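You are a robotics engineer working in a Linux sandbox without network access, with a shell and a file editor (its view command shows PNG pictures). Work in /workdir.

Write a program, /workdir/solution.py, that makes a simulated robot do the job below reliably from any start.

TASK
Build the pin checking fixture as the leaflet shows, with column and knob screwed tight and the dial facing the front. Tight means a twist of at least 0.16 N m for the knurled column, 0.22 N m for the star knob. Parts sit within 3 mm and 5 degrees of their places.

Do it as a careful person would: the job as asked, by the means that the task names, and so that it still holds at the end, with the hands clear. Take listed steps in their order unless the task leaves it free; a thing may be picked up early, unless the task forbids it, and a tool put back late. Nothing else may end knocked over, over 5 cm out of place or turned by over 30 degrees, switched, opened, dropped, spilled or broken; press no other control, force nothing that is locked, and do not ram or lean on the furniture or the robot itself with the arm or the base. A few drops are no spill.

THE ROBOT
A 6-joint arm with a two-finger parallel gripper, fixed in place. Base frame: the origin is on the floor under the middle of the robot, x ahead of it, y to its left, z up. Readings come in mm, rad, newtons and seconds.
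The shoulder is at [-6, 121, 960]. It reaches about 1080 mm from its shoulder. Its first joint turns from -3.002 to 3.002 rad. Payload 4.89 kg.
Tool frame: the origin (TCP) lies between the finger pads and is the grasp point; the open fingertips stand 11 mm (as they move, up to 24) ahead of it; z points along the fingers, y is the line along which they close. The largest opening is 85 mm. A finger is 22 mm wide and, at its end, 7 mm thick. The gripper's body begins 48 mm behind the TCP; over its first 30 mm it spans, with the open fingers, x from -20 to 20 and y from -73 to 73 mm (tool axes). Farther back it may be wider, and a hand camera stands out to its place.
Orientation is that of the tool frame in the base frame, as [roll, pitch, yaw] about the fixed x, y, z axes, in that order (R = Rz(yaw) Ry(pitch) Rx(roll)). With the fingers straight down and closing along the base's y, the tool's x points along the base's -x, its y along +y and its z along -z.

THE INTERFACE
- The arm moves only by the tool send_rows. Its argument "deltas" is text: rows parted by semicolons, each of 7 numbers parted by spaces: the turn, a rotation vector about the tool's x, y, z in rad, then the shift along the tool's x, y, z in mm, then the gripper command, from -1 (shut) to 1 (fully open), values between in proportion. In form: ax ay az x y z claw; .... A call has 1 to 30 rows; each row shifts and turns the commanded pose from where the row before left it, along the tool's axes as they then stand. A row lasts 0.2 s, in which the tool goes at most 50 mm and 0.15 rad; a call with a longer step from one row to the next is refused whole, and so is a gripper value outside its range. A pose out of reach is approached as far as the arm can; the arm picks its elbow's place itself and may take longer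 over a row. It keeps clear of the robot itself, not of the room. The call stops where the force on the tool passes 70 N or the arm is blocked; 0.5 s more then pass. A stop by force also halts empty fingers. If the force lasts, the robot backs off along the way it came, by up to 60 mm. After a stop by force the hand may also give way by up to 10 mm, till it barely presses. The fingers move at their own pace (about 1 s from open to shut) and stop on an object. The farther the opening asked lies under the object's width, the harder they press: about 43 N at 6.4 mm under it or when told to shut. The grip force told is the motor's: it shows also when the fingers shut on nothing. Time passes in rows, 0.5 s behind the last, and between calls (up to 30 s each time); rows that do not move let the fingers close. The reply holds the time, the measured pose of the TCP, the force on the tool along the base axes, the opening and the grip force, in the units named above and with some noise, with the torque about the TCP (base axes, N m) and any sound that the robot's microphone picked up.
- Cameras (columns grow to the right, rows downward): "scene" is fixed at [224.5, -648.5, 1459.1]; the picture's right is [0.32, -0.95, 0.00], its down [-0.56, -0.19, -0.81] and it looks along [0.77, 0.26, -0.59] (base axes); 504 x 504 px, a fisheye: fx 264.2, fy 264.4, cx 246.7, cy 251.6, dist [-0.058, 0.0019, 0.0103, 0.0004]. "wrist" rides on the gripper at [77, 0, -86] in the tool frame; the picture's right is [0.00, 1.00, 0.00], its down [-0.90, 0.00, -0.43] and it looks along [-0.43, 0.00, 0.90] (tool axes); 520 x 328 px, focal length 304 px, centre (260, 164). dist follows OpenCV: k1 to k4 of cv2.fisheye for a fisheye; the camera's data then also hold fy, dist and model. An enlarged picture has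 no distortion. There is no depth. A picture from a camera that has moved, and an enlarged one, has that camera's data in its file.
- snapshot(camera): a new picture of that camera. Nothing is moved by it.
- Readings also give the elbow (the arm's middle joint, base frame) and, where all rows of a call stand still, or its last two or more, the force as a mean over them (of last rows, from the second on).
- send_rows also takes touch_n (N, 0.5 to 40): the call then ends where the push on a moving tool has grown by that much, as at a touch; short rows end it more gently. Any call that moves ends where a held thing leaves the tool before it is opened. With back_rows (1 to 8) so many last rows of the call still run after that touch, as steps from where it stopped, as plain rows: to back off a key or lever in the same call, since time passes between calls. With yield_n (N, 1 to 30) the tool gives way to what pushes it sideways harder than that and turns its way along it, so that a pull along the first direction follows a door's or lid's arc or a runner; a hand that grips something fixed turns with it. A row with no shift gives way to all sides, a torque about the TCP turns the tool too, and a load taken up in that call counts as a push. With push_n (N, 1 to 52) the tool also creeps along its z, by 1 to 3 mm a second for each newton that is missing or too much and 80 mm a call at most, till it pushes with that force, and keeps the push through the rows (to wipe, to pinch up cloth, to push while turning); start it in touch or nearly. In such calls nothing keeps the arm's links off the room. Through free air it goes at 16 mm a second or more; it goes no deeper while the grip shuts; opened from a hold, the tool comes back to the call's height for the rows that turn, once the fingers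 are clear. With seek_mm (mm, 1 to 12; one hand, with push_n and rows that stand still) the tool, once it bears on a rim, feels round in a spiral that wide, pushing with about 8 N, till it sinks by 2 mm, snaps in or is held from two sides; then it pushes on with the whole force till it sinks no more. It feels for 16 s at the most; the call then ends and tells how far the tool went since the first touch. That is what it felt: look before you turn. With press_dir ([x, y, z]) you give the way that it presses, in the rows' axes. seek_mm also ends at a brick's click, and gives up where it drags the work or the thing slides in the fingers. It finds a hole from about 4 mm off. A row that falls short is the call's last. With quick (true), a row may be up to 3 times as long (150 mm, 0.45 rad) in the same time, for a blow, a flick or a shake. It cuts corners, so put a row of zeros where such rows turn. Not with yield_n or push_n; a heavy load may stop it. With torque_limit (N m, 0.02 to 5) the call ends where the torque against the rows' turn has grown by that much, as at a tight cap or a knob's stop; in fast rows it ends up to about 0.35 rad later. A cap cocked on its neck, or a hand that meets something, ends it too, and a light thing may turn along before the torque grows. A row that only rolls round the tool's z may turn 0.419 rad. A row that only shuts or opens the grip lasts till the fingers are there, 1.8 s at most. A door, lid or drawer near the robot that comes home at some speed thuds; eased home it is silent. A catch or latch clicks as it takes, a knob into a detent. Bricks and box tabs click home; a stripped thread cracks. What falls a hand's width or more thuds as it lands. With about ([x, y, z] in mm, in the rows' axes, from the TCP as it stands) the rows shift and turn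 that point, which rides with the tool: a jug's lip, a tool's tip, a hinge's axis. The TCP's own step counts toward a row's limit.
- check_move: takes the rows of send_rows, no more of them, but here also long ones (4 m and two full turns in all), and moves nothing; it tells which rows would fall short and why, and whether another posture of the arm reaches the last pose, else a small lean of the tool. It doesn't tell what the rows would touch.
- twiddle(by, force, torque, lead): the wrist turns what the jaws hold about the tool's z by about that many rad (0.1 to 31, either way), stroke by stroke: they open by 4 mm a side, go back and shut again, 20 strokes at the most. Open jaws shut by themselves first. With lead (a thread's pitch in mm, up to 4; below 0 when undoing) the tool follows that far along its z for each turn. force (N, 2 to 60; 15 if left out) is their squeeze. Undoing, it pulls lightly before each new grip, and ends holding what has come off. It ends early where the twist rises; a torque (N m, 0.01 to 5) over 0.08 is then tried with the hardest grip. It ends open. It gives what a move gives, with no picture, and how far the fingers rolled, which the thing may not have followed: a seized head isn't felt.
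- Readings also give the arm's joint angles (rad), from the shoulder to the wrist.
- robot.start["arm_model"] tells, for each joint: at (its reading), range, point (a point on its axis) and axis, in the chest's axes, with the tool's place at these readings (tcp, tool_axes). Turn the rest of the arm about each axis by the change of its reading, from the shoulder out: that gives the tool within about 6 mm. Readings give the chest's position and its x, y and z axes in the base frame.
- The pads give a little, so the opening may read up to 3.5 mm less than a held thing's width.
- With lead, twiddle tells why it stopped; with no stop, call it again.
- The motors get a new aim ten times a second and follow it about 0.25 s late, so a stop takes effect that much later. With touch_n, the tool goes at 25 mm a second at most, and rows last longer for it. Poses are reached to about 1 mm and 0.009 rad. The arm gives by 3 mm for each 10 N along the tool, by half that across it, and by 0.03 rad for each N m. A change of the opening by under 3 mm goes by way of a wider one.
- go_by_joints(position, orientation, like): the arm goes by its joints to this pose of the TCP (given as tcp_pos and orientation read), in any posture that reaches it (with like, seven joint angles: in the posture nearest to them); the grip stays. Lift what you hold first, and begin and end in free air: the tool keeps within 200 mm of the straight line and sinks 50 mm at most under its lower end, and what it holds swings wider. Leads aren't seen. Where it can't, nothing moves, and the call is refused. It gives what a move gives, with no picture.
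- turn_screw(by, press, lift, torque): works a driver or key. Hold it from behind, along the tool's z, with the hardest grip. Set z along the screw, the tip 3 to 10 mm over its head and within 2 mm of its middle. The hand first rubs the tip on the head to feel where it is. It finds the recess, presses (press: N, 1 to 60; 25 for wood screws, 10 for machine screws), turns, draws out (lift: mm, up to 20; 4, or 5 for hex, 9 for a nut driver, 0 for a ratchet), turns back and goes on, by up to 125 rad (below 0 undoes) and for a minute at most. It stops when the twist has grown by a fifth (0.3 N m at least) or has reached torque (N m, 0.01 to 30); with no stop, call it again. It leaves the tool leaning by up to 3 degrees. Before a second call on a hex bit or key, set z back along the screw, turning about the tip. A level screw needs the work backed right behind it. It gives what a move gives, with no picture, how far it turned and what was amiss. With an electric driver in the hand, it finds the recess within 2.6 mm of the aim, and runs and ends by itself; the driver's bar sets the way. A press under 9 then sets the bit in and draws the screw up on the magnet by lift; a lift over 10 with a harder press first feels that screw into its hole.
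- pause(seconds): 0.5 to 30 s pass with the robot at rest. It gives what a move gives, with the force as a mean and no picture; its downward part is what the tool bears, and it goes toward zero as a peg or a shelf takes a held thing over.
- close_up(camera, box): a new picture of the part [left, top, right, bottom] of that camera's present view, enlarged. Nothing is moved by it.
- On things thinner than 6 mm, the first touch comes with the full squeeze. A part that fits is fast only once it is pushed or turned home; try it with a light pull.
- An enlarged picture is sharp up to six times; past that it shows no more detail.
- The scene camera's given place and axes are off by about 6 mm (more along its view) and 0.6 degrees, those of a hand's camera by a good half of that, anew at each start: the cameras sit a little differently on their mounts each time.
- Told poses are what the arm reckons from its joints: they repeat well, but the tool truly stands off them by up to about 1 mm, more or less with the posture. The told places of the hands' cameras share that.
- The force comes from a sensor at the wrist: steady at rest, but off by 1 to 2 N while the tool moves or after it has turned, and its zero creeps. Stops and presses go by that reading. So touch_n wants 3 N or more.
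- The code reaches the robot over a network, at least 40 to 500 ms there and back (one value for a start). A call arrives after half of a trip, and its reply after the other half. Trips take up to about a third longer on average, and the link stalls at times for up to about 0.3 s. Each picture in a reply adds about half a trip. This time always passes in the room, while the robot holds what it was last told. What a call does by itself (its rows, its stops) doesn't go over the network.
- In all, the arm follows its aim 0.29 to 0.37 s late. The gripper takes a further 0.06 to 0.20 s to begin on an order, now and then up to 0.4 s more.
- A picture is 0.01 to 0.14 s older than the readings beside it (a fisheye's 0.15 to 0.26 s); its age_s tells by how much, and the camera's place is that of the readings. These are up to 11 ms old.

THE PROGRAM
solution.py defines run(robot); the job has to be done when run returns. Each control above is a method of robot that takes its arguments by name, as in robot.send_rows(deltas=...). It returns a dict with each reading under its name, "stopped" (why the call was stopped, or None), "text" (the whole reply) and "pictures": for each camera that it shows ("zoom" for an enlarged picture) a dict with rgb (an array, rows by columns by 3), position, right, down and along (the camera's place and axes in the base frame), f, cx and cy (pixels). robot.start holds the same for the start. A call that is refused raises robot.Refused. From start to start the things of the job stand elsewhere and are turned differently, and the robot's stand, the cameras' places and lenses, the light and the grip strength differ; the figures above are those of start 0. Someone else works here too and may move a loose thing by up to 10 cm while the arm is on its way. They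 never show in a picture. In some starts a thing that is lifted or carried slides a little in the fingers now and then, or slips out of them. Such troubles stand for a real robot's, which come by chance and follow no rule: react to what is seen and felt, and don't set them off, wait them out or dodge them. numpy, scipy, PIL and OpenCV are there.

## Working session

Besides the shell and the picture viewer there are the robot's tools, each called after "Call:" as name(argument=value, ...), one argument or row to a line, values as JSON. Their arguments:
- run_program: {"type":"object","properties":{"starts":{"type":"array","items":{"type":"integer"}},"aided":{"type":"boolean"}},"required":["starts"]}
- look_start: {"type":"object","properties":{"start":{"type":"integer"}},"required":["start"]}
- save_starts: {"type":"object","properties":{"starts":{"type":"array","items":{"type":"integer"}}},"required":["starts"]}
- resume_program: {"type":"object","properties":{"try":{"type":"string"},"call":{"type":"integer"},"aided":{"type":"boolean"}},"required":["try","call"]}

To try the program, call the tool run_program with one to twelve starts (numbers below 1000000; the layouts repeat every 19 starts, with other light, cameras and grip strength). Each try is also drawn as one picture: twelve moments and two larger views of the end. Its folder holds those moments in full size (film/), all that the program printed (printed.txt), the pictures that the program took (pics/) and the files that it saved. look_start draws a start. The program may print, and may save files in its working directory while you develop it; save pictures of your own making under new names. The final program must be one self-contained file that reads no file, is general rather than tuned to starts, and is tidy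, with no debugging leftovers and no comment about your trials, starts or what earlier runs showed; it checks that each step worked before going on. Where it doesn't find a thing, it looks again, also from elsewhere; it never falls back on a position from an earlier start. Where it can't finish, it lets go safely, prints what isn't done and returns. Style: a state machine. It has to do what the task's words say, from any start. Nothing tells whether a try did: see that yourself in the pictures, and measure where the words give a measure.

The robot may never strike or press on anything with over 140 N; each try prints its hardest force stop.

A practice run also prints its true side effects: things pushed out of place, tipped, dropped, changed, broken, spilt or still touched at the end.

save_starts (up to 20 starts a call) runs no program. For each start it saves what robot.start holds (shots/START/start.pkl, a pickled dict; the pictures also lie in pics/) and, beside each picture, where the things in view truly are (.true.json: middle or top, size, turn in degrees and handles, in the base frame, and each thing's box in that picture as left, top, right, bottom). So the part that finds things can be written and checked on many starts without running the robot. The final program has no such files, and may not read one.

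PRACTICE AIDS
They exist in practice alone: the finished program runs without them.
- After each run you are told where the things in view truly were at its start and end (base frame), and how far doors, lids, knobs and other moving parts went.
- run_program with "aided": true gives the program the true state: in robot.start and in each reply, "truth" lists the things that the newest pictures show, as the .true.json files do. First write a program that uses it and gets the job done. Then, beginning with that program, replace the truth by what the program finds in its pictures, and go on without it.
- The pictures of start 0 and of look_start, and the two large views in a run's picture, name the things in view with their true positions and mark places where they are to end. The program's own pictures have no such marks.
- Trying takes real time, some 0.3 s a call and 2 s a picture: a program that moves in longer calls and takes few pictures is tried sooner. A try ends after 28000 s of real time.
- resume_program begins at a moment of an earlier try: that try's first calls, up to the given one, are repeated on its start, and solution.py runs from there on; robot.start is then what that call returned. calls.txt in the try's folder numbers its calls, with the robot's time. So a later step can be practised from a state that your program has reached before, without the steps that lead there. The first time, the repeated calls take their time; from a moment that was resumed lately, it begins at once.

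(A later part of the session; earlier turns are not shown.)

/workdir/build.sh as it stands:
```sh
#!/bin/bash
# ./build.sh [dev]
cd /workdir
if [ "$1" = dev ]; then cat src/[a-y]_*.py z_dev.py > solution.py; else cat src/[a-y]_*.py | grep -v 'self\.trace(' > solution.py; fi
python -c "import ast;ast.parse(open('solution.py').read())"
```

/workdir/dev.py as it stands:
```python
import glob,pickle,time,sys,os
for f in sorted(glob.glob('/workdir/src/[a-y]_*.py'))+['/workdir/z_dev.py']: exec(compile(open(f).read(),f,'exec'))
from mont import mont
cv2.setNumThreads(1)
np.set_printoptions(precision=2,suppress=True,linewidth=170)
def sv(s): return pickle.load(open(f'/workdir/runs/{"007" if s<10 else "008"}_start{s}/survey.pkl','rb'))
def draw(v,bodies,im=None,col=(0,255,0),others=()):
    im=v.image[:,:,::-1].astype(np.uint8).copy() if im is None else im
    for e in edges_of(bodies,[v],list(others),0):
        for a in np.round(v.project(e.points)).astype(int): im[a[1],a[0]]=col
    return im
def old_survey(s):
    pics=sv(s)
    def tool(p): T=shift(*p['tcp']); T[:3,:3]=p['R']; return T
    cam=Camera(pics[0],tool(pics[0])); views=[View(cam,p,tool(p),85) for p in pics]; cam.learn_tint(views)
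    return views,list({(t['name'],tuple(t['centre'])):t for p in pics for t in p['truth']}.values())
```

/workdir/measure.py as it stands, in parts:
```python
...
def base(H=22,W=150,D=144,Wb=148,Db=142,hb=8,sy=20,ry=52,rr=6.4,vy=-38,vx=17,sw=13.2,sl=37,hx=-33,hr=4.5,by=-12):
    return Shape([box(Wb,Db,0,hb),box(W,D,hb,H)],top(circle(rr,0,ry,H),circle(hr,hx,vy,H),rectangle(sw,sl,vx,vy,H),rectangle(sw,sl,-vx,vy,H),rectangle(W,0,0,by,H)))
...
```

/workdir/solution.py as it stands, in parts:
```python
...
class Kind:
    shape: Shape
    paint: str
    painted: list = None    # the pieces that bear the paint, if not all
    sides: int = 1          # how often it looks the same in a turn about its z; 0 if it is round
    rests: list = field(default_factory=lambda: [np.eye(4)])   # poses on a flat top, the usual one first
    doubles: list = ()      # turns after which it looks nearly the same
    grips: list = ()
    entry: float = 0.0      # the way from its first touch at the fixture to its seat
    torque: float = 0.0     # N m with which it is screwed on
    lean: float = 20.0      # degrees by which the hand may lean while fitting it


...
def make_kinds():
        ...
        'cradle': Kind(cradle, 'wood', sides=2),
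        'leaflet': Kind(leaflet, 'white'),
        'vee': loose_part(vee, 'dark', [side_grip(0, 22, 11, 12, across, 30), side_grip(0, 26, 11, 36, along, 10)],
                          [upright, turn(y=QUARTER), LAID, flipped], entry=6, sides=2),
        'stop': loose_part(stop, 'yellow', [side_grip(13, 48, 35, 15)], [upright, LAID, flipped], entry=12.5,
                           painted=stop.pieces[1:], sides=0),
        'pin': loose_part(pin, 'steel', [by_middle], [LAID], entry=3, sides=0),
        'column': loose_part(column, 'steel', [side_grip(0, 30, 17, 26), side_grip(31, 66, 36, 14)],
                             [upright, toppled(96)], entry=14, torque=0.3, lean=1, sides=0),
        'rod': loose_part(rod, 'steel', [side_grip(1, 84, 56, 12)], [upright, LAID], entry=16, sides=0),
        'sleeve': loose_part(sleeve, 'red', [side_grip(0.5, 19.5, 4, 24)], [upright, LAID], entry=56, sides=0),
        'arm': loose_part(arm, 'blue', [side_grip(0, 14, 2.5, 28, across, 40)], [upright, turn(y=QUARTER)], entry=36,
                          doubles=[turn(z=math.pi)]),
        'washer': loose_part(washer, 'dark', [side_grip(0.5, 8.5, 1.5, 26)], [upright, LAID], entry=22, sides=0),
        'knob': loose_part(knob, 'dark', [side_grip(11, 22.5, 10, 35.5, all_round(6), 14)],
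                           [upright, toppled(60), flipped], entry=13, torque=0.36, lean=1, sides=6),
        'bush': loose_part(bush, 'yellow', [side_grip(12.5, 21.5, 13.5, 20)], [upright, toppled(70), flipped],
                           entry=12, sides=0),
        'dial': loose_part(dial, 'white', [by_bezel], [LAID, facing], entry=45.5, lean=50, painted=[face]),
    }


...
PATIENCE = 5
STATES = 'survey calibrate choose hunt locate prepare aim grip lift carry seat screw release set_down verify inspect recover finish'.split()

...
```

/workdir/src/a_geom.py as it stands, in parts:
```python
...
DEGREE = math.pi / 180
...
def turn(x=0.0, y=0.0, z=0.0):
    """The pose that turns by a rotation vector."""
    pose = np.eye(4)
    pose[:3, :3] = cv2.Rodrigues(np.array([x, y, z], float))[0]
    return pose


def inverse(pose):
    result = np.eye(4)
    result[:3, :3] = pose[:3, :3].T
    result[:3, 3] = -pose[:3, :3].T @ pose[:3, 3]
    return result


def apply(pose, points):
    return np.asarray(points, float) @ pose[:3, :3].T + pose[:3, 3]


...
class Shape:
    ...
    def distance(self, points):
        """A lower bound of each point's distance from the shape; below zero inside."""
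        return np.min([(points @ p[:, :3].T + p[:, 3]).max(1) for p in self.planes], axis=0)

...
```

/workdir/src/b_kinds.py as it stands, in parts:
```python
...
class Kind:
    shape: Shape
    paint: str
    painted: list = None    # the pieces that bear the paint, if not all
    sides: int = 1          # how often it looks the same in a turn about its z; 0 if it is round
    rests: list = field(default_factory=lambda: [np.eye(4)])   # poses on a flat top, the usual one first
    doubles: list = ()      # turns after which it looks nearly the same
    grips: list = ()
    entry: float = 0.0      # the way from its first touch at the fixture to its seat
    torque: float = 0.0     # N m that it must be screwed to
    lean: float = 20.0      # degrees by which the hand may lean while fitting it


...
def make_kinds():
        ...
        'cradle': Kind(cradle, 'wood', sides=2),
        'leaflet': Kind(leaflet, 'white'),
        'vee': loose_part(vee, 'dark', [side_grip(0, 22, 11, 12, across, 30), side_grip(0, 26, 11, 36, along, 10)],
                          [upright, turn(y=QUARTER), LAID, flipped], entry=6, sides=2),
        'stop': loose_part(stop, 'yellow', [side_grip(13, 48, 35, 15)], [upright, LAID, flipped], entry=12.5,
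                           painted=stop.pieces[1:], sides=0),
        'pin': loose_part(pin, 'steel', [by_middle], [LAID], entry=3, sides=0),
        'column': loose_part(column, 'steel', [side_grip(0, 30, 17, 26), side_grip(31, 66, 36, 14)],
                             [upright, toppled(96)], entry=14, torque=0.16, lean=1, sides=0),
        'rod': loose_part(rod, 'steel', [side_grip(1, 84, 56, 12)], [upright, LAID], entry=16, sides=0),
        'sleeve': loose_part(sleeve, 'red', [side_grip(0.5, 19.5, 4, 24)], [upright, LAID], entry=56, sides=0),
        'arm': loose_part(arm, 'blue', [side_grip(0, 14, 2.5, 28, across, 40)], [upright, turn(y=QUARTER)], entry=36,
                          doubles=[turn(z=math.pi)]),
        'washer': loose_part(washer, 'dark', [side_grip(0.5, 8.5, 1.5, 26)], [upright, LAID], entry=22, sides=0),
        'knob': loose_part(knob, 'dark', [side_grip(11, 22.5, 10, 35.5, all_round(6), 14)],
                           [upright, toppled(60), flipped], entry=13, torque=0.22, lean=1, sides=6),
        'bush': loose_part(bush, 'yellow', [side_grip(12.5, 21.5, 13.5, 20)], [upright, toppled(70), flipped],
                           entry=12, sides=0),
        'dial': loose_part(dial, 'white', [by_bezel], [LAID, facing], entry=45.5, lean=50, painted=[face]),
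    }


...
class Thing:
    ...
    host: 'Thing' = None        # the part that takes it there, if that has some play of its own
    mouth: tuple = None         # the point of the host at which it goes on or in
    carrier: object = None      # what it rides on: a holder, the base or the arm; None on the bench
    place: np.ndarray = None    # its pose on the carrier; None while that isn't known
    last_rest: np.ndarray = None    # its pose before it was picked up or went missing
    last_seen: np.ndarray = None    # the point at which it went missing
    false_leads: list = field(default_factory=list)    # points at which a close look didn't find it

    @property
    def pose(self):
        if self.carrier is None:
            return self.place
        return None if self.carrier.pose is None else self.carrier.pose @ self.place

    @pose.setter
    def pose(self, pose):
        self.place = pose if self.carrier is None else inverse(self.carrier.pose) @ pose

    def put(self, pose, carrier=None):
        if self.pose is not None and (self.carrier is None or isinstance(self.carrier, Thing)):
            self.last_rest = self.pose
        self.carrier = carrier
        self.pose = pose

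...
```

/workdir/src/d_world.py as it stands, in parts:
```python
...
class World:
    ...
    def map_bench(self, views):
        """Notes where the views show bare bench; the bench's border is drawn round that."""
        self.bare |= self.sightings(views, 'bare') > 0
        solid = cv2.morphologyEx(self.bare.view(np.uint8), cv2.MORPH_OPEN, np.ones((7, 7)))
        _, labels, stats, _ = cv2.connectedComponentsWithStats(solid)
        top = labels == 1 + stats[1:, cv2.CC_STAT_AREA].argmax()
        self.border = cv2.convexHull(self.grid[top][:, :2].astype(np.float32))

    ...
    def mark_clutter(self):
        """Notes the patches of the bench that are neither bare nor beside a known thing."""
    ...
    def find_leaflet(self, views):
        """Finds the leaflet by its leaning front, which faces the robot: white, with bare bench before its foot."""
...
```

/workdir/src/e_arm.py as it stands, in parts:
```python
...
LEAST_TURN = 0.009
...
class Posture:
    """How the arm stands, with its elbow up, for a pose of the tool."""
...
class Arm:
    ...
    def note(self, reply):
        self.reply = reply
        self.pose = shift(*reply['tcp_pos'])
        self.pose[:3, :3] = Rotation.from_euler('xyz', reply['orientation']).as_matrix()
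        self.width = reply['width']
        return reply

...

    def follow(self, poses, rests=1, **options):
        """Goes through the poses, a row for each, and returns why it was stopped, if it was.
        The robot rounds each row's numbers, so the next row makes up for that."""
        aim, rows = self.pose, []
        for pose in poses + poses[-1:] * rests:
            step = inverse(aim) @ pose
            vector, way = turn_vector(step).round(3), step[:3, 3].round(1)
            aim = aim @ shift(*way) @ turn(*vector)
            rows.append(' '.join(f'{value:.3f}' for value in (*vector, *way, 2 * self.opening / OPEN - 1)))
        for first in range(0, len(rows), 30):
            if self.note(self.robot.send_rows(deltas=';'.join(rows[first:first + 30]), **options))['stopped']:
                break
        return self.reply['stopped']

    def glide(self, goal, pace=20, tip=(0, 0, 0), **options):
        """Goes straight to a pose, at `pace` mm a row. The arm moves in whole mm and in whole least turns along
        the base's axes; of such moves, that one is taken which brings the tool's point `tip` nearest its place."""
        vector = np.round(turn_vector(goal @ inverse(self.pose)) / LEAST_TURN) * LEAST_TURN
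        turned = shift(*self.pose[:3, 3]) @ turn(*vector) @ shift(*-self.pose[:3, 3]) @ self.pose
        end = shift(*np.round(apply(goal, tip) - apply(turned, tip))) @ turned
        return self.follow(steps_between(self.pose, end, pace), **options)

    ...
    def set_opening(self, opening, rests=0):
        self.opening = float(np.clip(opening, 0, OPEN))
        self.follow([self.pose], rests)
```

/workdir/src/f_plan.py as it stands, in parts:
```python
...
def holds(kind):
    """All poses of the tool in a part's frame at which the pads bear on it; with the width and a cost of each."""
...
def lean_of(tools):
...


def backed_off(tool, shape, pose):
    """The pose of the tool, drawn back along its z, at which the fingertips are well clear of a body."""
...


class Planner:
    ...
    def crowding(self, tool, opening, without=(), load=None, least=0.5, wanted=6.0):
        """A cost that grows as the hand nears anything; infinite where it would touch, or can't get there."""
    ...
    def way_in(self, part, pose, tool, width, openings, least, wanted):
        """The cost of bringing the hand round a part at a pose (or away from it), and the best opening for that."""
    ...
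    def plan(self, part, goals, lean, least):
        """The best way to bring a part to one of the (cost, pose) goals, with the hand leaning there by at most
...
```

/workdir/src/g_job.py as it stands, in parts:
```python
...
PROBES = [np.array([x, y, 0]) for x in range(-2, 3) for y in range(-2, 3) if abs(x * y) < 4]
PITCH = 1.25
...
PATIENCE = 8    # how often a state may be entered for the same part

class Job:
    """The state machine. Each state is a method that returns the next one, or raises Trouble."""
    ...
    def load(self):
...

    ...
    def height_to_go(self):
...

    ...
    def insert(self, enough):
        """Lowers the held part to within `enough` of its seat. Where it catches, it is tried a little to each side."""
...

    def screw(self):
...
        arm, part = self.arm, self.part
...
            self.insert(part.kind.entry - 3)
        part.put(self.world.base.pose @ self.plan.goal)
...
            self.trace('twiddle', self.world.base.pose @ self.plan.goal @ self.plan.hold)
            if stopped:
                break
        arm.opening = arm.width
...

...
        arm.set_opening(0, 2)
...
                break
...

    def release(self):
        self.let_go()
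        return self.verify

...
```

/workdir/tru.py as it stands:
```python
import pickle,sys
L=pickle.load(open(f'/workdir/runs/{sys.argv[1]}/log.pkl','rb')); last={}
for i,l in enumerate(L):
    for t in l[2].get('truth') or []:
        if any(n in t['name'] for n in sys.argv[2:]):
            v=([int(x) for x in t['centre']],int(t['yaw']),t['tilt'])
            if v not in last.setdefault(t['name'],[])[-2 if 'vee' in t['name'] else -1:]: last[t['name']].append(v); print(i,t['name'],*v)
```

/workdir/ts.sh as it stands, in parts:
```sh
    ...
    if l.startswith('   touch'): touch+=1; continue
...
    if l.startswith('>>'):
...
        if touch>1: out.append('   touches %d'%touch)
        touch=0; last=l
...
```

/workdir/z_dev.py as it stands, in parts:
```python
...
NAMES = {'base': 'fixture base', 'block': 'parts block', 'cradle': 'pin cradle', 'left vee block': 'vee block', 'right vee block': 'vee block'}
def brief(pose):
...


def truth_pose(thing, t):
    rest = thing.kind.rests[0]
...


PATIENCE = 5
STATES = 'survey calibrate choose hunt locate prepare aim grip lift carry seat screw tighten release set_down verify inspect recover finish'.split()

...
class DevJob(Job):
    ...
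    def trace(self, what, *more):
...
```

```bash
cd /workdir; python - <<'E'
s=open('src/g_job.py').read()
a=s.index("    def screw(self):"); b=s.index("    def release(self):")
s=s[:a]+'''    def screw(self):
        """Sets the part on its thread and runs it down till the twist begins to rise."""
        arm, part = self.arm, self.part
        if self.load and self.height_to_go() > part.kind.entry - 3:
            self.insert(part.kind.entry - 3)
        part.put(self.world.base.pose @ self.plan.goal)
        for _ in range(4):
            stopped = arm.note(self.robot.twiddle(by=31, lead=PITCH, force=20, torque=0.07))['stopped']
            self.trace('twiddle', self.world.base.pose @ self.plan.goal @ self.plan.hold)
            if stopped:
                break
        arm.opening = arm.width
        return self.tighten

    def tighten(self):
        """Turns the part on in small steps, reading the twist at rest after each, till it is well over what is asked."""
        arm, asked = self.arm, self.part.kind.torque
        arm.glide(arm.pose @ turn(z=-round(Posture(arm.pose).roll / LOBE) * LOBE))
        slack, twist = arm.twist, 0.0
        arm.set_opening(0, 2)
        for _ in range(22):
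            arm.follow([arm.pose @ turn(z=3 * LEAST_TURN * row) for row in (1, 2, 3)], 2)
            twist = max(twist, arm.twist - slack)
            self.trace('twist', round(arm.twist - slack, 2))
            if twist > asked + 0.11:
                break
        return self.release if twist > asked + 0.04 else self.screw

'''+s[b:]
s=s.replace("PITCH = 1.25\n","PITCH = 1.25\nLOBE = 60 * DEGREE\n")
open('src/g_job.py','w').write(s)
s=open('src/e_arm.py').read()
s=s.replace('''    def follow(self''','''    @property
    def twist(self):
        """The torque against a turn of the tool about its z."""
        return -float(self.pose[:3, 2] @ self.reply['wrist_torque'])

    def follow(self''')
open('src/e_arm.py','w').write(s)
s=open('src/b_kinds.py').read()
s=s.replace("torque=0.3,","torque=0.16,").replace("torque=0.36,","torque=0.22,").replace("# N m with which it is screwed on","# N m that it must be screwed to")
open('src/b_kinds.py','w').write(s)
s=open('z_dev.py').read()
s=s.replace("seat screw release","seat screw tighten release")
open('z_dev.py','w').write(s)
s=open('ts.sh').read()
s=s.replace("    if l.startswith('>>'):\n","    if l.startswith('   twist'):\n        if not out or not out[-1].startswith('   twist'): out.append('   twist')\n        out[-1]+=' '+l.split()[1]; continue\n    if l.startswith('>>'):\n        if l.split()[1]=='tighten' and out and out[-1].startswith('   twist'): out[-1]+=' |'\n")
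open('ts.sh','w').write(s)
E
cat > dbg12.py <<'E'
from dev import *
s=5
pics=sv(s); st=pickle.load(open(f'shots/{s}/start.pkl','rb'))
class R: start=st
job=Job(R); w=job.world
truth=list({(t['name'],tuple(t['centre'])):t for p in pics for t in p['truth']}.values())
for th in w.things:
    c=[t for t in truth if t['name']==NAMES.get(th.name,th.name)]
    if c and not th.carrier: th.pose=truth_pose(th,c[0]); truth.remove(c[0])
views,_=old_survey(s); w.map_bench(views); w.find_leaflet(views); w.mark_clutter()
p=w.parts[0]; print(brief(p.pose),brief(w.leaflet.pose), w.leaflet.kind.shape.distance(apply(inverse(w.leaflet.pose),[p.middle])))
tools,widths,costs=holds(p.kind); l=lean_of(p.pose@tools); c=collections.Counter()
for k in np.flatnonzero(l<62*DEGREE):
    T=p.pose@tools[k]
    if not Posture(T).reachable: c['unreach']+=1; continue
    r=job.planner.way_in(p,p.pose,T,widths[k],[widths[k]+8],0.5,5)
    r0=job.planner.crowding(T,widths[k],[p]); r1=job.planner.crowding(T,widths[k],[p,w.leaflet])
    c[round(l[k]/DEGREE),widths[k],r[0]<1e9,r0<1e9,r1<1e9,Posture(backed_off(T,p.kind.shape,p.pose)).reachable]+=1
print(c)
E
OMP_NUM_THREADS=1 python dbg12.py
```

```text
[953. 310. 740.   0.   0. 139.] [1010.77   87.42  740.      0.      0.    -94.43] [7.45]
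Counter({'unreach': 608, (60, np.int64(12), False, False, False, True): 66, (30, np.int64(36), False, False, True, True): 58, (60, np.int64(36), False, False, False, True): 58, (45, np.int64(12), False, False, True, True): 56, (15, np.int64(12), False, False, True, True): 52, (30, np.int64(12), False, False, True, True): 52, (45, np.int64(36), False, False, True, True): 50, (15, np.int64(36), False, False, True, True): 34, (45, np.int64(12), False, False, False, True): 8, (45, np.int64(36), False, False, False, True): 8, (30, np.int64(12), False, False, False, True): 2, (30, np.int64(36), False, False, False, True): 2})
```

```bash
cd /workdir; ./build.sh dev
```

```text
(no output)
```

Call:
run_program(
  starts=[0,1,2,4,5,7],
  aided=true,
)

```text
start 0: the program ran to its end; ended at 1151 s after 451 calls; force stops 0; side effects: none; picture: runs/026_start0/film.png
truly, at the start (base frame, mm): fixture base middle [707.0, 178.0, 759.0], turned -88.0 degrees; vee block middle [643.0, 293.0, 753.0], turned -108.0 degrees; reference pin middle [522.0, 421.0, 763.0], turned 13.0 degrees; guide rod middle [716.0, 40.0, 788.0], turned -81.0 degrees; height sleeve middle [612.0, 345.0, 750.0], turned -26.0 degrees; gauge arm middle [506.0, -152.0, 747.0], turned 65.0 degrees; dial gauge middle [626.0, -115.0, 750.0], turned 160.0 degrees; knurled column middle [765.0, 332.0, 783.0], turned 46.0 degrees; star knob middle [661.0, 556.0, 752.0], turned 60.0 degrees; pin cradle middle [522.0, 421.0, 750.0], turned -77.0 degrees
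truly, at the end (base frame, mm): fixture base middle [707.0, 178.0, 759.0], turned -88.0 degrees; vee block middle [669.0, 160.0, 771.0], turned 92.0 degrees; vee block middle [668.0, 194.0, 771.0], turned -88.0 degrees; end stop middle [668.0, 209.0, 776.0], turned -101.0 degrees; guide rod middle [759.0, 180.0, 790.0], turned -13.0 degrees; height sleeve middle [727.0, 179.0, 804.0], turned -29.0 degrees; gauge arm middle [714.0, 179.0, 821.0], turned -88.0 degrees; thick washer middle [727.0, 179.0, 833.0], turned 77.0 degrees; brass bush middle [808.0, -108.0, 751.0], turned 7.0 degrees; dial gauge middle [626.0, -115.0, 750.0], turned 160.0 degrees; knurled column middle [727.0, 179.0, 808.0], turned -33.0 degrees; star knob middle [727.0, 179.0, 850.0], turned -172.0 degrees; leaflet middle [966.0, 315.0, 873.0], turned -100.0 degrees; pin cradle middle [522.0, 421.0, 750.0], turned -77.0 degrees; parts block middle [728.0, -40.0, 767.0], turned -81.0 degrees

start 1: the program ran to its end; ended at 1090 s after 523 calls; force stops 0; side effects: none; picture: runs/026_start1/film.png
truly, at the start (base frame, mm): fixture base middle [725.0, 133.0, 759.0], turned -164.0 degrees; vee block middle [469.0, 206.0, 753.0], turned -7.0 degrees; vee block middle [632.0, 531.0, 753.0], turned 95.0 degrees; reference pin middle [563.0, 421.0, 763.0], turned 7.0 degrees; end stop middle [530.0, 215.0, 764.0], turned -62.0 degrees; guide rod middle [722.0, -21.0, 788.0], turned -67.0 degrees; height sleeve middle [637.0, 253.0, 750.0], turned -170.0 degrees; gauge arm middle [589.0, -165.0, 747.0], turned -115.0 degrees; thick washer middle [673.0, 353.0, 744.0], turned 152.0 degrees; brass bush middle [518.0, 34.0, 751.0], turned -5.0 degrees; dial gauge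 middle [581.0, 7.0, 750.0], turned -8.0 degrees; knurled column middle [688.0, 300.0, 783.0], turned 56.0 degrees; star knob middle [773.0, 394.0, 752.0], turned 69.0 degrees; pin cradle middle [563.0, 421.0, 750.0], turned -83.0 degrees
truly, at the end (base frame, mm): fixture base middle [725.0, 133.0, 759.0], turned -164.0 degrees; vee block middle [698.0, 165.0, 771.0], turned 15.0 degrees; vee block middle [731.0, 174.0, 771.0], turned -165.0 degrees; reference pin middle [715.0, 170.0, 785.0], turned -75.0 degrees; end stop middle [746.0, 178.0, 776.0], turned -106.0 degrees; guide rod middle [739.0, 83.0, 790.0], turned -44.0 degrees; gauge arm middle [727.0, 127.0, 821.0], turned -165.0 degrees; thick washer middle [730.0, 114.0, 833.0], turned 31.0 degrees; brass bush middle [518.0, 34.0, 751.0], turned -5.0 degrees; dial gauge middle [581.0, 7.0, 750.0], turned -8.0 degrees; knurled column middle [730.0, 114.0, 808.0], turned -105.0 degrees; star knob middle [590.0, -277.0, 752.0], turned 62.0 degrees; pin cradle middle [564.0, 422.0, 750.0], turned -83.0 degrees; leaflet middle [975.0, 103.0, 873.0], turned -97.0 degrees

start 2: the program ran to its end; ended at 916 s after 383 calls; force stops 0; side effects: none; picture: runs/026_start2/film.png
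truly, at the start (base frame, mm): fixture base middle [831.0, 247.0, 759.0], turned -5.0 degrees; vee block middle [687.0, 332.0, 753.0], turned -173.0 degrees; vee block middle [832.0, 422.0, 753.0], turned 158.0 degrees; reference pin middle [569.0, 625.0, 763.0], turned -8.0 degrees; end stop middle [609.0, 235.0, 764.0], turned -89.0 degrees; guide rod middle [815.0, 93.0, 788.0], turned -67.0 degrees; height sleeve middle [752.0, 415.0, 750.0], turned 24.0 degrees; gauge arm middle [712.0, 181.0, 747.0], turned 9.0 degrees; thick washer middle [899.0, 530.0, 744.0], turned -124.0 degrees; brass bush middle [690.0, 28.0, 751.0], turned 62.0 degrees; dial gauge middle [587.0, -22.0, 750.0], turned -13.0 degrees; knurled column middle [698.0, 461.0, 783.0], turned -49.0 degrees; star knob middle [739.0, 556.0, 752.0], turned -82.0 degrees; pin cradle middle [569.0, 625.0, 750.0], turned -98.0 degrees
truly, at the end (base frame, mm): fixture base middle [831.0, 247.0, 759.0], turned -5.0 degrees; vee block middle [811.0, 211.0, 771.0], turned 176.0 degrees; vee block middle [845.0, 208.0, 771.0], turned -4.0 degrees; reference pin middle [831.0, 209.0, 785.0], turned 86.0 degrees; end stop middle [796.0, 212.0, 776.0], turned 140.0 degrees; guide rod middle [835.0, 299.0, 790.0], turned 116.0 degrees; height sleeve middle [833.0, 268.0, 804.0], turned -117.0 degrees; gauge arm middle [832.0, 254.0, 821.0], turned -5.0 degrees; thick washer middle [835.0, 239.0, 832.0], turned 49.0 degrees; brass bush middle [690.0, 28.0, 751.0], turned 62.0 degrees; dial gauge middle [587.0, -22.0, 750.0], turned -13.0 degrees; knurled column middle [833.0, 267.0, 808.0], turned -50.0 degrees; star knob middle [739.0, 556.0, 752.0], turned -82.0 degrees; leaflet middle [1086.0, 264.0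, 873.0], turned -90.0 degrees; parts block middle [847.0, 19.0, 767.0], turned -67.0 degrees

start 4: the program ran to its end; ended at 1105 s after 447 calls; force stops 0; side effects: none; picture: runs/026_start4/film.png
truly, at the start (base frame, mm): fixture base middle [481.0, 290.0, 759.0], turned 56.0 degrees; vee block middle [525.0, 526.0, 753.0], turned -36.0 degrees; vee block middle [480.0, 468.0, 753.0], turned -71.0 degrees; reference pin middle [502.0, 603.0, 763.0], turned -19.0 degrees; end stop middle [493.0, -94.0, 764.0], turned -127.0 degrees; guide rod middle [550.0, 28.0, 788.0], turned -87.0 degrees; height sleeve middle [663.0, 240.0, 750.0], turned -117.0 degrees; gauge arm middle [647.0, 149.0, 747.0], turned 146.0 degrees; thick washer middle [700.0, 520.0, 744.0], turned -125.0 degrees; brass bush middle [748.0, 164.0, 751.0], turned -105.0 degrees; dial gauge middle [713.0, -11.0, 750.0], turned 1.0 degrees; knurled column middle [553.0, 474.0, 783.0], turned 99.0 degrees; star knob middle [726.0, 440.0, 752.0], turned 52.0 degrees
truly, at the end (base frame, mm): fixture base middle [480.0, 290.0, 759.0], turned 57.0 degrees; vee block middle [521.0, 284.0, 771.0], turned -123.0 degrees; vee block middle [503.0, 255.0, 771.0], turned -123.0 degrees; reference pin middle [513.0, 271.0, 785.0], turned -33.0 degrees; end stop middle [494.0, 242.0, 776.0], turned -12.0 degrees; guide rod middle [437.0, 319.0, 790.0], turned -63.0 degrees; height sleeve middle [463.0, 301.0, 804.0], turned 76.0 degrees; gauge arm middle [475.0, 294.0, 821.0], turned 56.0 degrees; thick washer middle [464.0, 301.0, 833.0], turned -69.0 degrees; brass bush middle [748.0, 164.0, 751.0], turned -105.0 degrees; dial gauge middle [713.0, -11.0, 750.0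], turned 1.0 degrees; knurled column middle [463.0, 301.0, 808.0], turned 160.0 degrees; star knob middle [463.0, 301.0, 850.0], turned -146.0 degrees

start 5: the program ran to its end; ended at 1157 s after 427 calls; force stops 0; side effects: none; picture: runs/026_start5/film.png
truly, at the start (base frame, mm): fixture base middle [751.0, 122.0, 759.0], turned -105.0 degrees; vee block middle [953.0, 310.0, 753.0], turned 139.0 degrees; vee block middle [577.0, 343.0, 753.0], turned -173.0 degrees; reference pin middle [596.0, 453.0, 763.0], turned 1.0 degrees; guide rod middle [777.0, -94.0, 788.0], turned -88.0 degrees; height sleeve middle [600.0, 239.0, 750.0], turned -168.0 degrees; gauge arm middle [573.0, -180.0, 747.0], turned 157.0 degrees; thick washer middle [624.0, 22.0, 744.0], turned 139.0 degrees; dial gauge middle [528.0, -37.0, 750.0], turned -136.0 degrees; knurled column middle [679.0, 356.0, 783.0], turned 111.0 degrees; star knob middle [715.0, 424.0, 752.0], turned -165.0 degrees; pin cradle middle [596.0, 453.0, 750.0], turned -89.0 degrees
truly, at the end (base frame, mm): fixture base middle [751.0, 122.0, 759.0], turned -105.0 degrees; vee block middle [718.0, 148.0, 771.0], turned 76.0 degrees; vee block middle [710.0, 115.0, 771.0], turned -104.0 degrees; reference pin middle [714.0, 132.0, 785.0], turned -14.0 degrees; end stop middle [723.0, 163.0, 776.0], turned -73.0 degrees; guide rod middle [801.0, 109.0, 790.0], turned -134.0 degrees; height sleeve middle [770.0, 117.0, 804.0], turned -95.0 degrees; gauge arm middle [757.0, 121.0, 821.0], turned -105.0 degrees; dial gauge middle [528.0, -37.0, 750.0], turned -136.0 degrees; knurled column middle [770.0, 117.0, 808.0], turned 13.0 degrees; star knob middle [770.0, 117.0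, 850.0], turned -66.0 degrees

start 7: the program ran to its end; ended at 497 s after 249 calls; force stops 0; side effects: none; picture: runs/026_start7/film.png
truly, at the start (base frame, mm): fixture base middle [765.0, 202.0, 759.0], turned 110.0 degrees; vee block middle [654.0, 434.0, 753.0], turned 41.0 degrees; vee block middle [852.0, 482.0, 753.0], turned 96.0 degrees; reference pin middle [572.0, 449.0, 763.0], turned 28.0 degrees; end stop middle [556.0, 54.0, 764.0], turned -179.0 degrees; guide rod middle [791.0, 7.0, 788.0], turned -102.0 degrees; height sleeve middle [684.0, 518.0, 750.0], turned 75.0 degrees; gauge arm middle [632.0, -82.0, 747.0], turned -81.0 degrees; thick washer middle [509.0, 550.0, 744.0], turned 180.0 degrees; brass bush middle [597.0, 41.0, 751.0], turned 165.0 degrees; dial gauge middle [832.0, -97.0, 750.0], turned 165.0 degrees; knurled column middle [624.0, 275.0, 783.0], turned 72.0 degrees; star knob middle [689.0, 340.0, 752.0], turned 102.0 degrees; pin cradle middle [572.0, 449.0, 750.0], turned -62.0 degrees
truly, at the end (base frame, mm): fixture base middle [765.0, 202.0, 759.0], turned 110.0 degrees; vee block middle [807.0, 199.0, 771.0], turned 110.0 degrees; vee block middle [795.0, 231.0, 771.0], turned 110.0 degrees; reference pin middle [590.0, -257.0, 746.0], turned -161.0 degrees; end stop middle [812.0, 184.0, 776.0], turned -138.0 degrees; guide rod middle [791.0, 7.0, 788.0], turned -102.0 degrees; height sleeve middle [684.0, 518.0, 750.0], turned 75.0 degrees; gauge arm middle [632.0, -82.0, 747.0], turned -81.0 degrees; brass bush middle [597.0, 41.0, 751.0], turned 165.0 degrees; dial gauge middle [832.0, -97.0, 750.0], turned 165.0 degrees; knurled column middle [624.0, 275.0, 783.0],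 turned 72.0 degrees; star knob middle [689.0, 340.0, 752.0], turned 102.0 degrees; blue plug middle [725.0, -327.0, 747.0], turned -90.0 degrees; blue lead middle [586.0, -395.0, 743.0]; parts block middle [775.0, -71.0, 767.0], turned -102.0 degrees; blue plug middle [725.0, -463.0, 747.0], turned -90.0 degrees
```

```bash
cd /workdir; N=22 ./ts.sh $(ls runs | grep ^026)
```

```text
=== 026_start0
   touches 2
   verify s=0.74 seen=0.96 [-1.91 -0.84 -4.92 -0.07  0.67  0.48] reference pin misfit 2.3 mm 0.8 deg  @verify 146
   IN-HAND error (tool frame) [-1.88  1.68  0.51] tilt 3.6  @verify 146
   twist 0.19 0.27
height sleeve, grip: the fingers shut to 0 mm, not to 24 mm  @grip 219
>> recover height sleeve call 223 t=520
   twist 0.1 0.15 0.17 0.2 0.25 0.28 0.34
   verify s=0.91 seen=0.76 [-1.54  0.04 -0.32 -2.45  0.06 -6.44] gauge arm misfit 1.5 mm 6.4 deg  @verify 355
gauge arm: it sits 1.5 mm and 6.4 degrees off its place  @verify 355
   verify s=0.27 seen=1.00 [-0.77 -2.98 -0.71  0.18  0.03 -4.98] star knob misfit 3.2 mm 0.2 deg  @verify 355
star knob: it is not seen in its place  @verify 355
gauge arm, grip: the fingers shut to 32 mm, not to 28 mm  @grip 363
>> recover gauge arm call 367 t=965
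>> hunt star knob call 391 t=1007
>> hunt star knob call 410 t=1052
star knob, hunt: the star knob is not found  @hunt 410
>> recover star knob call 434 t=1106
>> hunt star knob call 436 t=1109
   plan star knob MOVE w 35.5 open 43.5 lean pick 28 tips [ 0.8 -1.4 12.7] goal [ 540.   20.  740.   -0.   -0. -180.]
   aim s=0.10 seen=1.00 [ 2.37 -0.21  0.16 -0.    0.    2.98]  @aim 443
star knob, aim: it is not where it was seen  @aim 443
>> recover star knob call 447 t=1142
=== 026_start1
   load s=0.54 seen=0.55 [-0.14 -0.05  0.    0.01 -0.   -0.01]  @carry 72
   touches 2
   IN-HAND error (tool frame) [0.02 0.08 2.15] tilt 0.8  @verify 146
   twist 0.29
star knob, screw: it does not go in  @screw 320
   touches 32
>> recover star knob call 418 t=848
>> set_down star knob call 419 t=851
   load s=0.34 seen=0.64 [ 1.19  0.4   0.12 -0.01  0.   -0.01]  @set_down 419
star knob, carry: the arm did not get there (stopped in row 8: the held thing left the tool; the commanded pose is now the measured one)  @carry 439
>> recover star knob call 440 t=892
>> inspect star knob call 442 t=896
   verify s=0.96 seen=0.28 [ 1.88 -0.56  4.41 -0.06 -0.14  0.03] height sleeve misfit 5.1 mm 0.3 deg  @inspect 442
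height sleeve: it sits 5.1 mm and 0.3 degrees off its place  @inspect 442
height sleeve, prepare: there is no way to grip it  @prepare 448
>> recover height sleeve call 448 t=908
>> hunt height sleeve call 450 t=928
height sleeve, prepare: there is no way to grip it  @prepare 467
>> recover height sleeve call 467 t=966
>> hunt height sleeve call 469 t=985
height sleeve, hunt: the height sleeve is not found  @hunt 469
>> recover height sleeve call 493 t=1028
=== 026_start2
   touches 4
end stop, carry: the arm did not get there (stopped in row 9: the held thing left the tool; the commanded pose is now the measured one)  @carry 111
>> recover end stop call 112 t=224
>> inspect end stop call 114 t=229
>> hunt end stop call 120 t=240
   verify s=0.77 seen=0.93 [-2.54 -0.98 -3.68  0.01 -0.18  1.39] reference pin misfit 3.6 mm 1.4 deg  @verify 176
reference pin: it sits 3.6 mm and 1.4 degrees off its place  @verify 176
   IN-HAND error (tool frame) [ 2.87 -0.96  1.18] tilt 1.3  @verify 176
   verify s=0.78 seen=1.00 [ 2.09 -0.44 -4.89 -0.03 -0.29  0.44] reference pin misfit 2.4 mm 0.5 deg  @verify 199
   IN-HAND error (tool frame) [-2.04 -1.55  3.  ] tilt 0.4  @verify 199
   twist 0.29
   plan thick washer MOVE w 26 open 42 lean pick 30 tips [7.7 2.1 7.3] goal [ 640. -260.  740.    0.    0.  -45.]
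>> set_down thick washer call 339 t=805
thick washer, carry: the arm did not get there (stopped in row 23: the held thing left the tool; the commanded pose is now the measured one)  @carry 360
>> recover thick washer call 361 t=862
>> inspect thick washer call 363 t=866
   verify s=0.86 seen=0.42 [-0.3   0.36 -0.68  0.   -0.28 -1.22] reference pin misfit 1.8 mm 1.0 deg  @inspect 363
>> hunt thick washer call 369 t=881
   aim s=0.12 seen=1.00 [-0.28 -2.46  0.11 -0.    0.   -0.45]  @aim 373
thick washer, aim: it is not where it was seen  @aim 373
>> recover thick washer call 377 t=902
>> hunt thick washer call 380 t=909
=== 026_start4
   touches 4
   IN-HAND error (tool frame) [ 0.05 -0.5   3.47] tilt 0.4  @verify 152
   twist 0.24 0.31 |
   touches 2
   twist 0.13 0.16 0.19 0.24 0.23 0.32 0.35
   verify s=0.93 seen=0.75 [-1.33  0.07 -0.21 -1.33 -0.09 -5.87] gauge arm misfit 1.1 mm 5.9 deg  @verify 350
gauge arm: it sits 1.1 mm and 5.9 degrees off its place  @verify 350
   verify s=0.31 seen=1.00 [-0.78 -3.71 -0.16  0.17 -0.04 -1.54] star knob misfit 3.8 mm 0.2 deg  @verify 350
star knob: it is not seen in its place  @verify 350
   IN-HAND error (tool frame) [ 1.86  0.39 -0.31] tilt 0.3  @verify 371
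>> hunt star knob call 375 t=943
>> hunt star knob call 388 t=974
star knob, hunt: the star knob is not found  @hunt 388
>> recover star knob call 412 t=1023
>> hunt star knob call 414 t=1026
star knob, hunt: the star knob is not found  @hunt 414
>> recover star knob call 439 t=1085
>> hunt star knob call 441 t=1088
>> finish star knob call 446 t=1102
Not done: star knob, brass bush, dial gauge  @finish 446
=== 026_start5
   WRONG right vee block [953.48 310.79 753.  ] [577.0, 343.0, 753.0]  @calibrate 19
   touches 2
   touches 3
   IN-HAND error (tool frame) [0.19 0.6  3.49] tilt 0.5  @verify 152
   twist 0.22 0.28
thick washer, grip: the fingers shut to 0 mm, not to 26 mm  @grip 286
>> recover thick washer call 290 t=700
   load s=0.56 seen=0.64 [-0.03 -0.24 -0.11  0.01 -0.1  -0.05]  @grip 329
   twist 0.1 0.1 0.15 0.19 0.18 0.23 0.26 0.34
   verify s=0.96 seen=0.76 [-1.41  0.17 -0.19 -1.64 -0.51 -6.55] gauge arm misfit 1.6 mm 6.1 deg  @verify 360
gauge arm: it sits 1.6 mm and 6.1 degrees off its place  @verify 360
   verify s=0.30 seen=1.00 [-2.47  0.48  3.18 -0.35 -0.33  0.48] star knob misfit 4.1 mm 0.5 deg  @verify 360
star knob: it is not seen in its place  @verify 360
>> hunt star knob call 385 t=1057
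   plan star knob MOVE w 35.5 open 43.5 lean pick 36 tips [ 1.5  2.7 19.4] goal [590. 290. 740.   0.   0. -90.]
   aim s=0.11 seen=1.00 [-0.04 -0.94  0.17 -0.    0.    1.46]  @aim 389
star knob, aim: it is not where it was seen  @aim 389
>> recover star knob call 393 t=1075
>> hunt star knob call 396 t=1082
star knob, hunt: the star knob is not found  @hunt 396
>> recover star knob call 420 t=1138
>> hunt star knob call 422 t=1141
=== 026_start7
   WRONG dial gauge None [832.0, -97.0, 750.0]  @calibrate 19
   load s=0.55 seen=0.51 [ 0.66  0.04  0.07 -0.   -0.02 -0.01]  @seat 136
reference pin, seat: it does not go in  @seat 140
   touches 32
>> recover reference pin call 238 t=455
>> finish reference pin call 240 t=463
Not done: reference pin, knurled column, guide rod, height sleeve, gauge arm, thick washer, star knob, brass bush, dial gauge  @finish 240
```

```bash
cd /workdir; python tru.py 026_start0 'gauge arm' column knob washer | awk '$1>=330 && $1<392' | tr '\n' ';'; echo; sed -n '/>> screw star/,/>> hunt/p' runs/026_start0/trace.txt | grep -v -E '^   (base|load)|>> (choose|prepare|release|lift)' | cut -c1-150 | head -36; sed -n '/>> screw star/,/>> recover/p' runs/026_start1/trace.txt | cut -c1-100 | head -12
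```

```text
330 star knob [661, 556, 779] 60 0;331 star knob [729, 205, 930] -159 0;332 star knob [727, 180, 893] -147 0;334 star knob [727, 178, 877] -148 0;335 star knob [727, 178, 878] -148 0;337 star knob [727, 180, 865] -148 0;338 star knob [728, 179, 865] -148 0;339 star knob [727, 179, 857] -148 0;340 gauge arm [714, 178, 821] -88 1;340 thick washer [727, 179, 833] 77 1;340 star knob [727, 179, 853] 152 0;341 star knob [727, 179, 850] -28 0;342 gauge arm [714, 179, 821] -88 0;342 thick washer [727, 179, 833] 77 0;342 star knob [727, 179, 850] -148 0;345 star knob [727, 179, 850] -152 0;346 star knob [727, 179, 850] -157 0;347 star knob [727, 179, 850] -162 0;348 gauge arm [714, 179, 821] -90 0;348 thick washer [727, 179, 833] 75 0;348 knurled column [727, 179, 808] -34 0;348 star knob [727, 179, 850] -166 0;349 gauge arm [714, 179, 821] -92 0;349 thick washer [727, 179, 833] 73 0;349 knurled column [727, 179, 808] -37 0;349 star knob [727, 179, 850] -171 0;350 gauge arm [714, 180, 821] -93 0;350 thick washer [727, 179, 833] 72 0;350 knurled column [727, 179, 808] -38 0;350 star knob [727, 179, 850] -175 0;351 gauge arm [714, 180, 821] -94 0;351 thick washer [727, 179, 833] 71 0;351 knurled column [727, 179, 808] -39 0;351 star knob [727, 179, 850] 180 0;367 star knob [727, 179, 850] -180 0;378 star knob [727, 179, 850] -177 0;380 gauge arm [714, 179, 821] -89 0;380 thick washer [727, 179, 833] 76 0;380 knurled column [727, 179, 808] -34 0;380 star knob [727, 179, 850] -172 0;381 gauge arm [714, 179, 821] -88 0;381 thick washer [727, 179, 833] 77 0;381 knurled column [727, 179, 808] -33 0;
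>> screw star knob call 336 t=747
   hover off [ 0.78 -0.16 15.8  -0.11 -0.2  -0.19] F [ 1.5 -0.7 -1.9] w 33.5  
   touch off [ 0.18 -0.26  8.   -0.11 -0.01 -0.19] F [-1.1  0.2  0.1] w 33.5 stopped in row 11: touch 
   twiddle off [ -0.08  -0.11   5.28  -0.05   0.18 119.39] F [-2.13  1.38  2.06] w 50.7  
   twiddle off [ -0.08   0.29   3.58  -0.02   1.27 119.33] F [-2.07  1.61  2.04] w 50.7  
   twiddle off [  -0.48    0.59    3.18   -1.13   -0.46 -120.4 ] F [-0.91  0.91  1.38] w 50.7 the twist at the wrist rose to the torque asked for 
>> tighten star knob call 342 t=919
   twist 0.1
   twist 0.15
   twist 0.17
   twist 0.2
   twist 0.25
   twist 0.28
   twist 0.34
>> verify star knob call 355 t=943
   verify s=0.91 seen=0.76 [-1.54  0.04 -0.32 -2.45  0.06 -6.44] gauge arm misfit 1.5 mm 6.4 deg
gauge arm: it sits 1.5 mm and 6.4 degrees off its place
   verify s=0.27 seen=1.00 [-0.77 -2.98 -0.71  0.18  0.03 -4.98] star knob misfit 3.2 mm 0.2 deg
star knob: it is not seen in its place
   plan gauge arm FIT w 28 open 44 lean pick 1 tips [-0.  -8.   2.5] goal [ 0.  7. 74.  0.  0.  0.]
>> aim gauge arm call 359 t=948
   aim s=0.76 seen=0.84 [ 0.18 -0.09  0.84  0.    0.   -0.02]
>> grip gauge arm call 363 t=955
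   grip off [ 0.44  0.16  0.14  0.15 -0.1   0.29] F [0.1  0.88 0.05] w 31.6  
gauge arm, grip: the fingers shut to 32 mm, not to 28 mm
>> recover gauge arm call 367 t=965
   plan gauge arm FIT w 28 open 44 lean pick 1 tips [-0.  -8.   2.5] goal [ 0.  7. 74.  0.  0.  0.]
>> aim gauge arm call 370 t=972
   aim s=0.76 seen=0.84 [-0.06 -0.12 -0.13  0.    0.    0.04]
>> grip gauge arm call 374 t=980
   grip off [-1.    0.49  0.97 -1.08 -0.3   0.52] F [-1.68  2.93  0.57] w 28.1  
>> seat gauge arm call 379 t=990
   hover off [-0.53  0.34  0.6   0.03 -0.13  0.24] F [-7.2  6.8 -0.5] w 28.1  
   touch off [-0.63  0.34  0.6  -0.08 -0.19  0.3 ] F [-1.3  1.4  0.1] w 28.1 stopped in row 6: touch 
>> verify gauge arm call 387 t=1002
   verify s=0.82 seen=0.85 [-0.73 -0.34  0.12 -0.3   0.97 -0.27] gauge arm misfit 0.2 mm 1.0 deg
>> screw star knob call 320 t=698
   hover off [ 0.68  0.53 16.54 -0.12  0.11  0.12] F [-1.1  0.   2.7] w 33.5  
   touch off [ 0.28  0.23 10.94 -0.09 -0.    0.06] F [ 0.2 -1.5  0.3] w 33.5 stopped in row 9: touch
   touch off [ 0.28  0.43 11.04 -0.12  0.11  0.06] F [ 0.4 -0.6  0.4] w 33.5 stopped in row 8: touch
   touch off [ 0.08  0.03 10.74 -0.12  0.11  0.12] F [1.6 0.  0.9] w 33.5 stopped in row 7: touch 
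   touch off [-0.42 -0.17 11.04  0.21 -0.4   0.12] F [ 2.7  1.7 -0.2] w 33.5 stopped in row 8: touch
   touch off [ 0.38 -0.27 10.84 -0.01 -0.04  0.12] F [ 0.4  1.1 -0.3] w 33.5 stopped in row 7: touch
   touch off [ 0.38  0.53 11.04 -0.09 -0.    0.12] F [ 0.4 -0.3  0. ] w 33.5 stopped in row 7: touch
   touch off [-0.22 -0.17 11.04  0.1  -0.25  0.12] F [ 2.6  1.6 -0.8] w 33.5 stopped in row 8: touch
   touch off [ 0.38 -0.17 10.64  0.03 -0.03  0.12] F [ 0.4  1.  -0.1] w 33.5 stopped in row 7: touch
   touch off [-0.32  0.03 11.04  0.05 -0.5   0.06] F [ 3.2  1.2 -0.1] w 33.5 stopped in row 8: touch
   touch off [-0.22  0.23 10.84  0.09 -0.25  0.  ] F [ 2.  -1.2  0.8] w 33.5 stopped in row 6: touch
```

```bash
cd /workdir; sed -n '/>> grip star/,/>> screw/p' runs/026_start1/trace.txt | head -12 | grep -v base | cut -c1-100; python tru.py 026_start1 knob | awk '$1>=305' | awk 'NR<12 || $1>417' | tr '\n' ';'; echo; python - <<'E'
import pickle
L=pickle.load(open('/workdir/runs/026_start1/log.pkl','rb'))
for i in range(313,324):
    r=L[i][2]; t=[t['centre'][2] for t in r.get('truth',[]) if 'knob' in t['name']]
    if 'tcp_pos' in r and t: print(i,round(r['tcp_pos'][2]-t[0],1),end='; ')
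print()
print({t['name']:t['size'] for t in L[0][2]['truth']})
E
sed -n '/>> grip reference/,/>> recover/p' runs/026_start7/trace.txt | grep -v base | head -24 | cut -c1-110; python tru.py 026_start7 'reference pin' | head -20| tr '\n' ';'
```

```text
>> grip star knob call 309 t=679
   grip off [-0.32 -0.54  0.51  0.32  0.07  0.25] F [-0.19  0.11  0.29] w 33.5  
   load s=0.63 seen=0.65 [-0.13 -0.13 -0.09 -0.02 -0.07  0.02]
>> lift star knob call 314 t=689
>> carry star knob call 315 t=692
   load s=0.76 seen=0.64 [ 0.02 -0.05 -0.13 -0.03 -0.12  0.11]
   load s=0.76 seen=0.64 [-0.09 -0.04 -0.19 -0.02 -0.58  0.07]
>> screw star knob call 320 t=698
>> grip star knob call 433 t=877
   grip off [-0.31 -0.2  -0.59  0.1   0.18 -0.09] F [0.4  0.07 0.56] w 33.5  
313 star knob [773, 393, 753] 69 0;315 star knob [773, 393, 778] 69 0;316 star knob [730, 114, 892] 135 0;318 star knob [730, 114, 878] 135 0;321 star knob [731, 114, 865] 135 0;322 star knob [731, 114, 866] 135 0;323 star knob [730, 114, 857] 136 0;324 star knob [730, 114, 860] 136 0;325 star knob [730, 114, 859] 136 0;326 star knob [730, 114, 857] 136 0;327 star knob [730, 114, 859] 136 0;419 star knob [733, 115, 907] 136 0;420 star knob [539, -260, 812] 60 1;422 star knob [540, -259, 761] 60 1;423 star knob [540, -259, 753] 60 1;424 star knob [540, -259, 752] 60 0;437 star knob [540, -259, 753] 60 0;439 star knob [540, -259, 778] 60 0;440 star knob [590, -277, 752] 62 180;
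313 20.8; 315 21.8; 316 21.4; 318 21.1; 321 21.0; 322 21.1; 323 24.5; 
{'fixture base': [150.0, 144.0, 38.0], 'vee block': [12.0, 36.0, 26.0], 'reference pin': [12.0, 12.0, 48.0], 'end stop': [15.0, 15.0, 49.0], 'guide rod': [12.0, 12.0, 85.0], 'height sleeve': [24.0, 24.0, 20.0], 'gauge arm': [28.0, 117.0, 14.0], 'thick washer': [26.0, 26.0, 9.0], 'brass bush': [20.0, 20.0, 22.0], 'dial gauge': [56.0, 20.0, 114.0], 'knurled column': [26.0, 26.0, 86.0], 'star knob': [39.0, 34.0, 25.0], 'pin cradle': [70.0, 50.0, 20.0]}
>> grip reference pin call 124 t=249
   grip off [-0.21 -0.01 -0.43  0.11  0.16 -0.07] F [-0.03  0.15  0.18] w 12.0  
   load s=0.67 seen=0.51 [ 2.15  0.13  0.01 -0.   -0.01 -0.07]
>> lift reference pin call 129 t=260
>> carry reference pin call 130 t=263
   load s=0.88 seen=0.50 [-0.32  0.13 -0.05 -0.    0.02 -0.03]
   load s=0.93 seen=0.52 [ 0.03  0.14 -0.65 -0.    0.73 -0.04]
>> seat reference pin call 136 t=275
   hover off [ 0.58 -0.25  4.59 -0.16 -0.27  0.27] F [2.  1.2 2.6] w 12.0  
   touch off [-0.32  0.35 -0.81 -0.09  0.07  0.21] F [ 0.1 -0.1  0.6] w 12.0 stopped in row 6: touch 
   load s=0.55 seen=0.51 [ 0.66  0.04  0.07 -0.   -0.02 -0.01]
   load s=0.77 seen=0.46 [-0.07 -0.25 -6.82 -0.   -1.3  -0.19]
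>> seat reference pin call 140 t=282
   hover off [-0.13 -0.32  6.16  0.44 -0.19 -0.12] F [-0.7  0.3 -0.4] w 12.0  
   touch off [-0.33 -0.12  5.36  0.37  0.03 -0.12] F [0.1 0.  0.6] w 12.0 stopped in row 6: touch 
   touch off [-0.53  0.98  5.36  0.37  0.03 -0.12] F [-0.2 -0.2  0.6] w 12.0 stopped in row 8: touch 
   touch off [ 0.27 -0.42  5.56  0.37  0.03 -0.12] F [-0.5 -0.2  0.1] w 12.0 stopped in row 7: touch 
   touch off [ 0.17 -1.02  5.26  0.37  0.03 -0.23] F [-0.1 -0.2  0.4] w 12.0 stopped in row 8: touch 
   touch off [ 0.37 -1.02  5.36  0.37  0.03 -0.23] F [0.6 0.2 0.6] w 12.0 stopped in row 8: touch 
   touch off [-0.03  0.88  5.76  0.37  0.03 -0.12] F [-0.8 -0.2  0.2] w 12.0 stopped in row 7: touch 
   touch off [-1.03  0.08  5.36  0.59 -0.26 -0.36] F [ 1.  -0.1  0.6] w 12.0 stopped in row 8: touch 
   touch off [-0.73  1.28  5.36  0.55 -0.15 -0.24] F [-0.2  0.3  0.2] w 12.0 stopped in row 8: touch 
   touch off [-0.83  1.18  5.46  0.55 -0.15 -0.24] F [ 0.3 -0.1  0.6] w 12.0 stopped in row 7: touch 
   touch off [ 0.47 -1.32  5.56  0.18  0.03 -0.12] F [-0.6  0.5  0.5] w 12.0 stopped in row 7: touch 
0 reference pin [572, 449, 763] 28 90;128 reference pin [572, 448, 764] -150 90;130 reference pin [572, 448, 790] -149 90;131 reference pin [802, 212, 906] 9 90;132 reference pin [801, 212, 880] 9 90;134 reference pin [802, 212, 810] 9 90;137 reference pin [803, 213, 803] -69 98;138 reference pin [802, 213, 799] -70 108;139 reference pin [801, 214, 793] -71 111;140 reference pin [801, 214, 794] -71 111;141 reference pin [802, 212, 793] -73 109;142 reference pin [802, 213, 793] -71 109;143 reference pin [801, 213, 793] -71 109;144 reference pin [801, 213, 795] -71 109;145 reference pin [802, 215, 795] -71 109;146 reference pin [801, 214, 793] -71 109;147 reference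 pin [801, 214, 795] -71 109;148 reference pin [803, 213, 795] -71 109;149 reference pin [802, 213, 793] -71 109;150 reference pin [803, 213, 795] -71 109;
```

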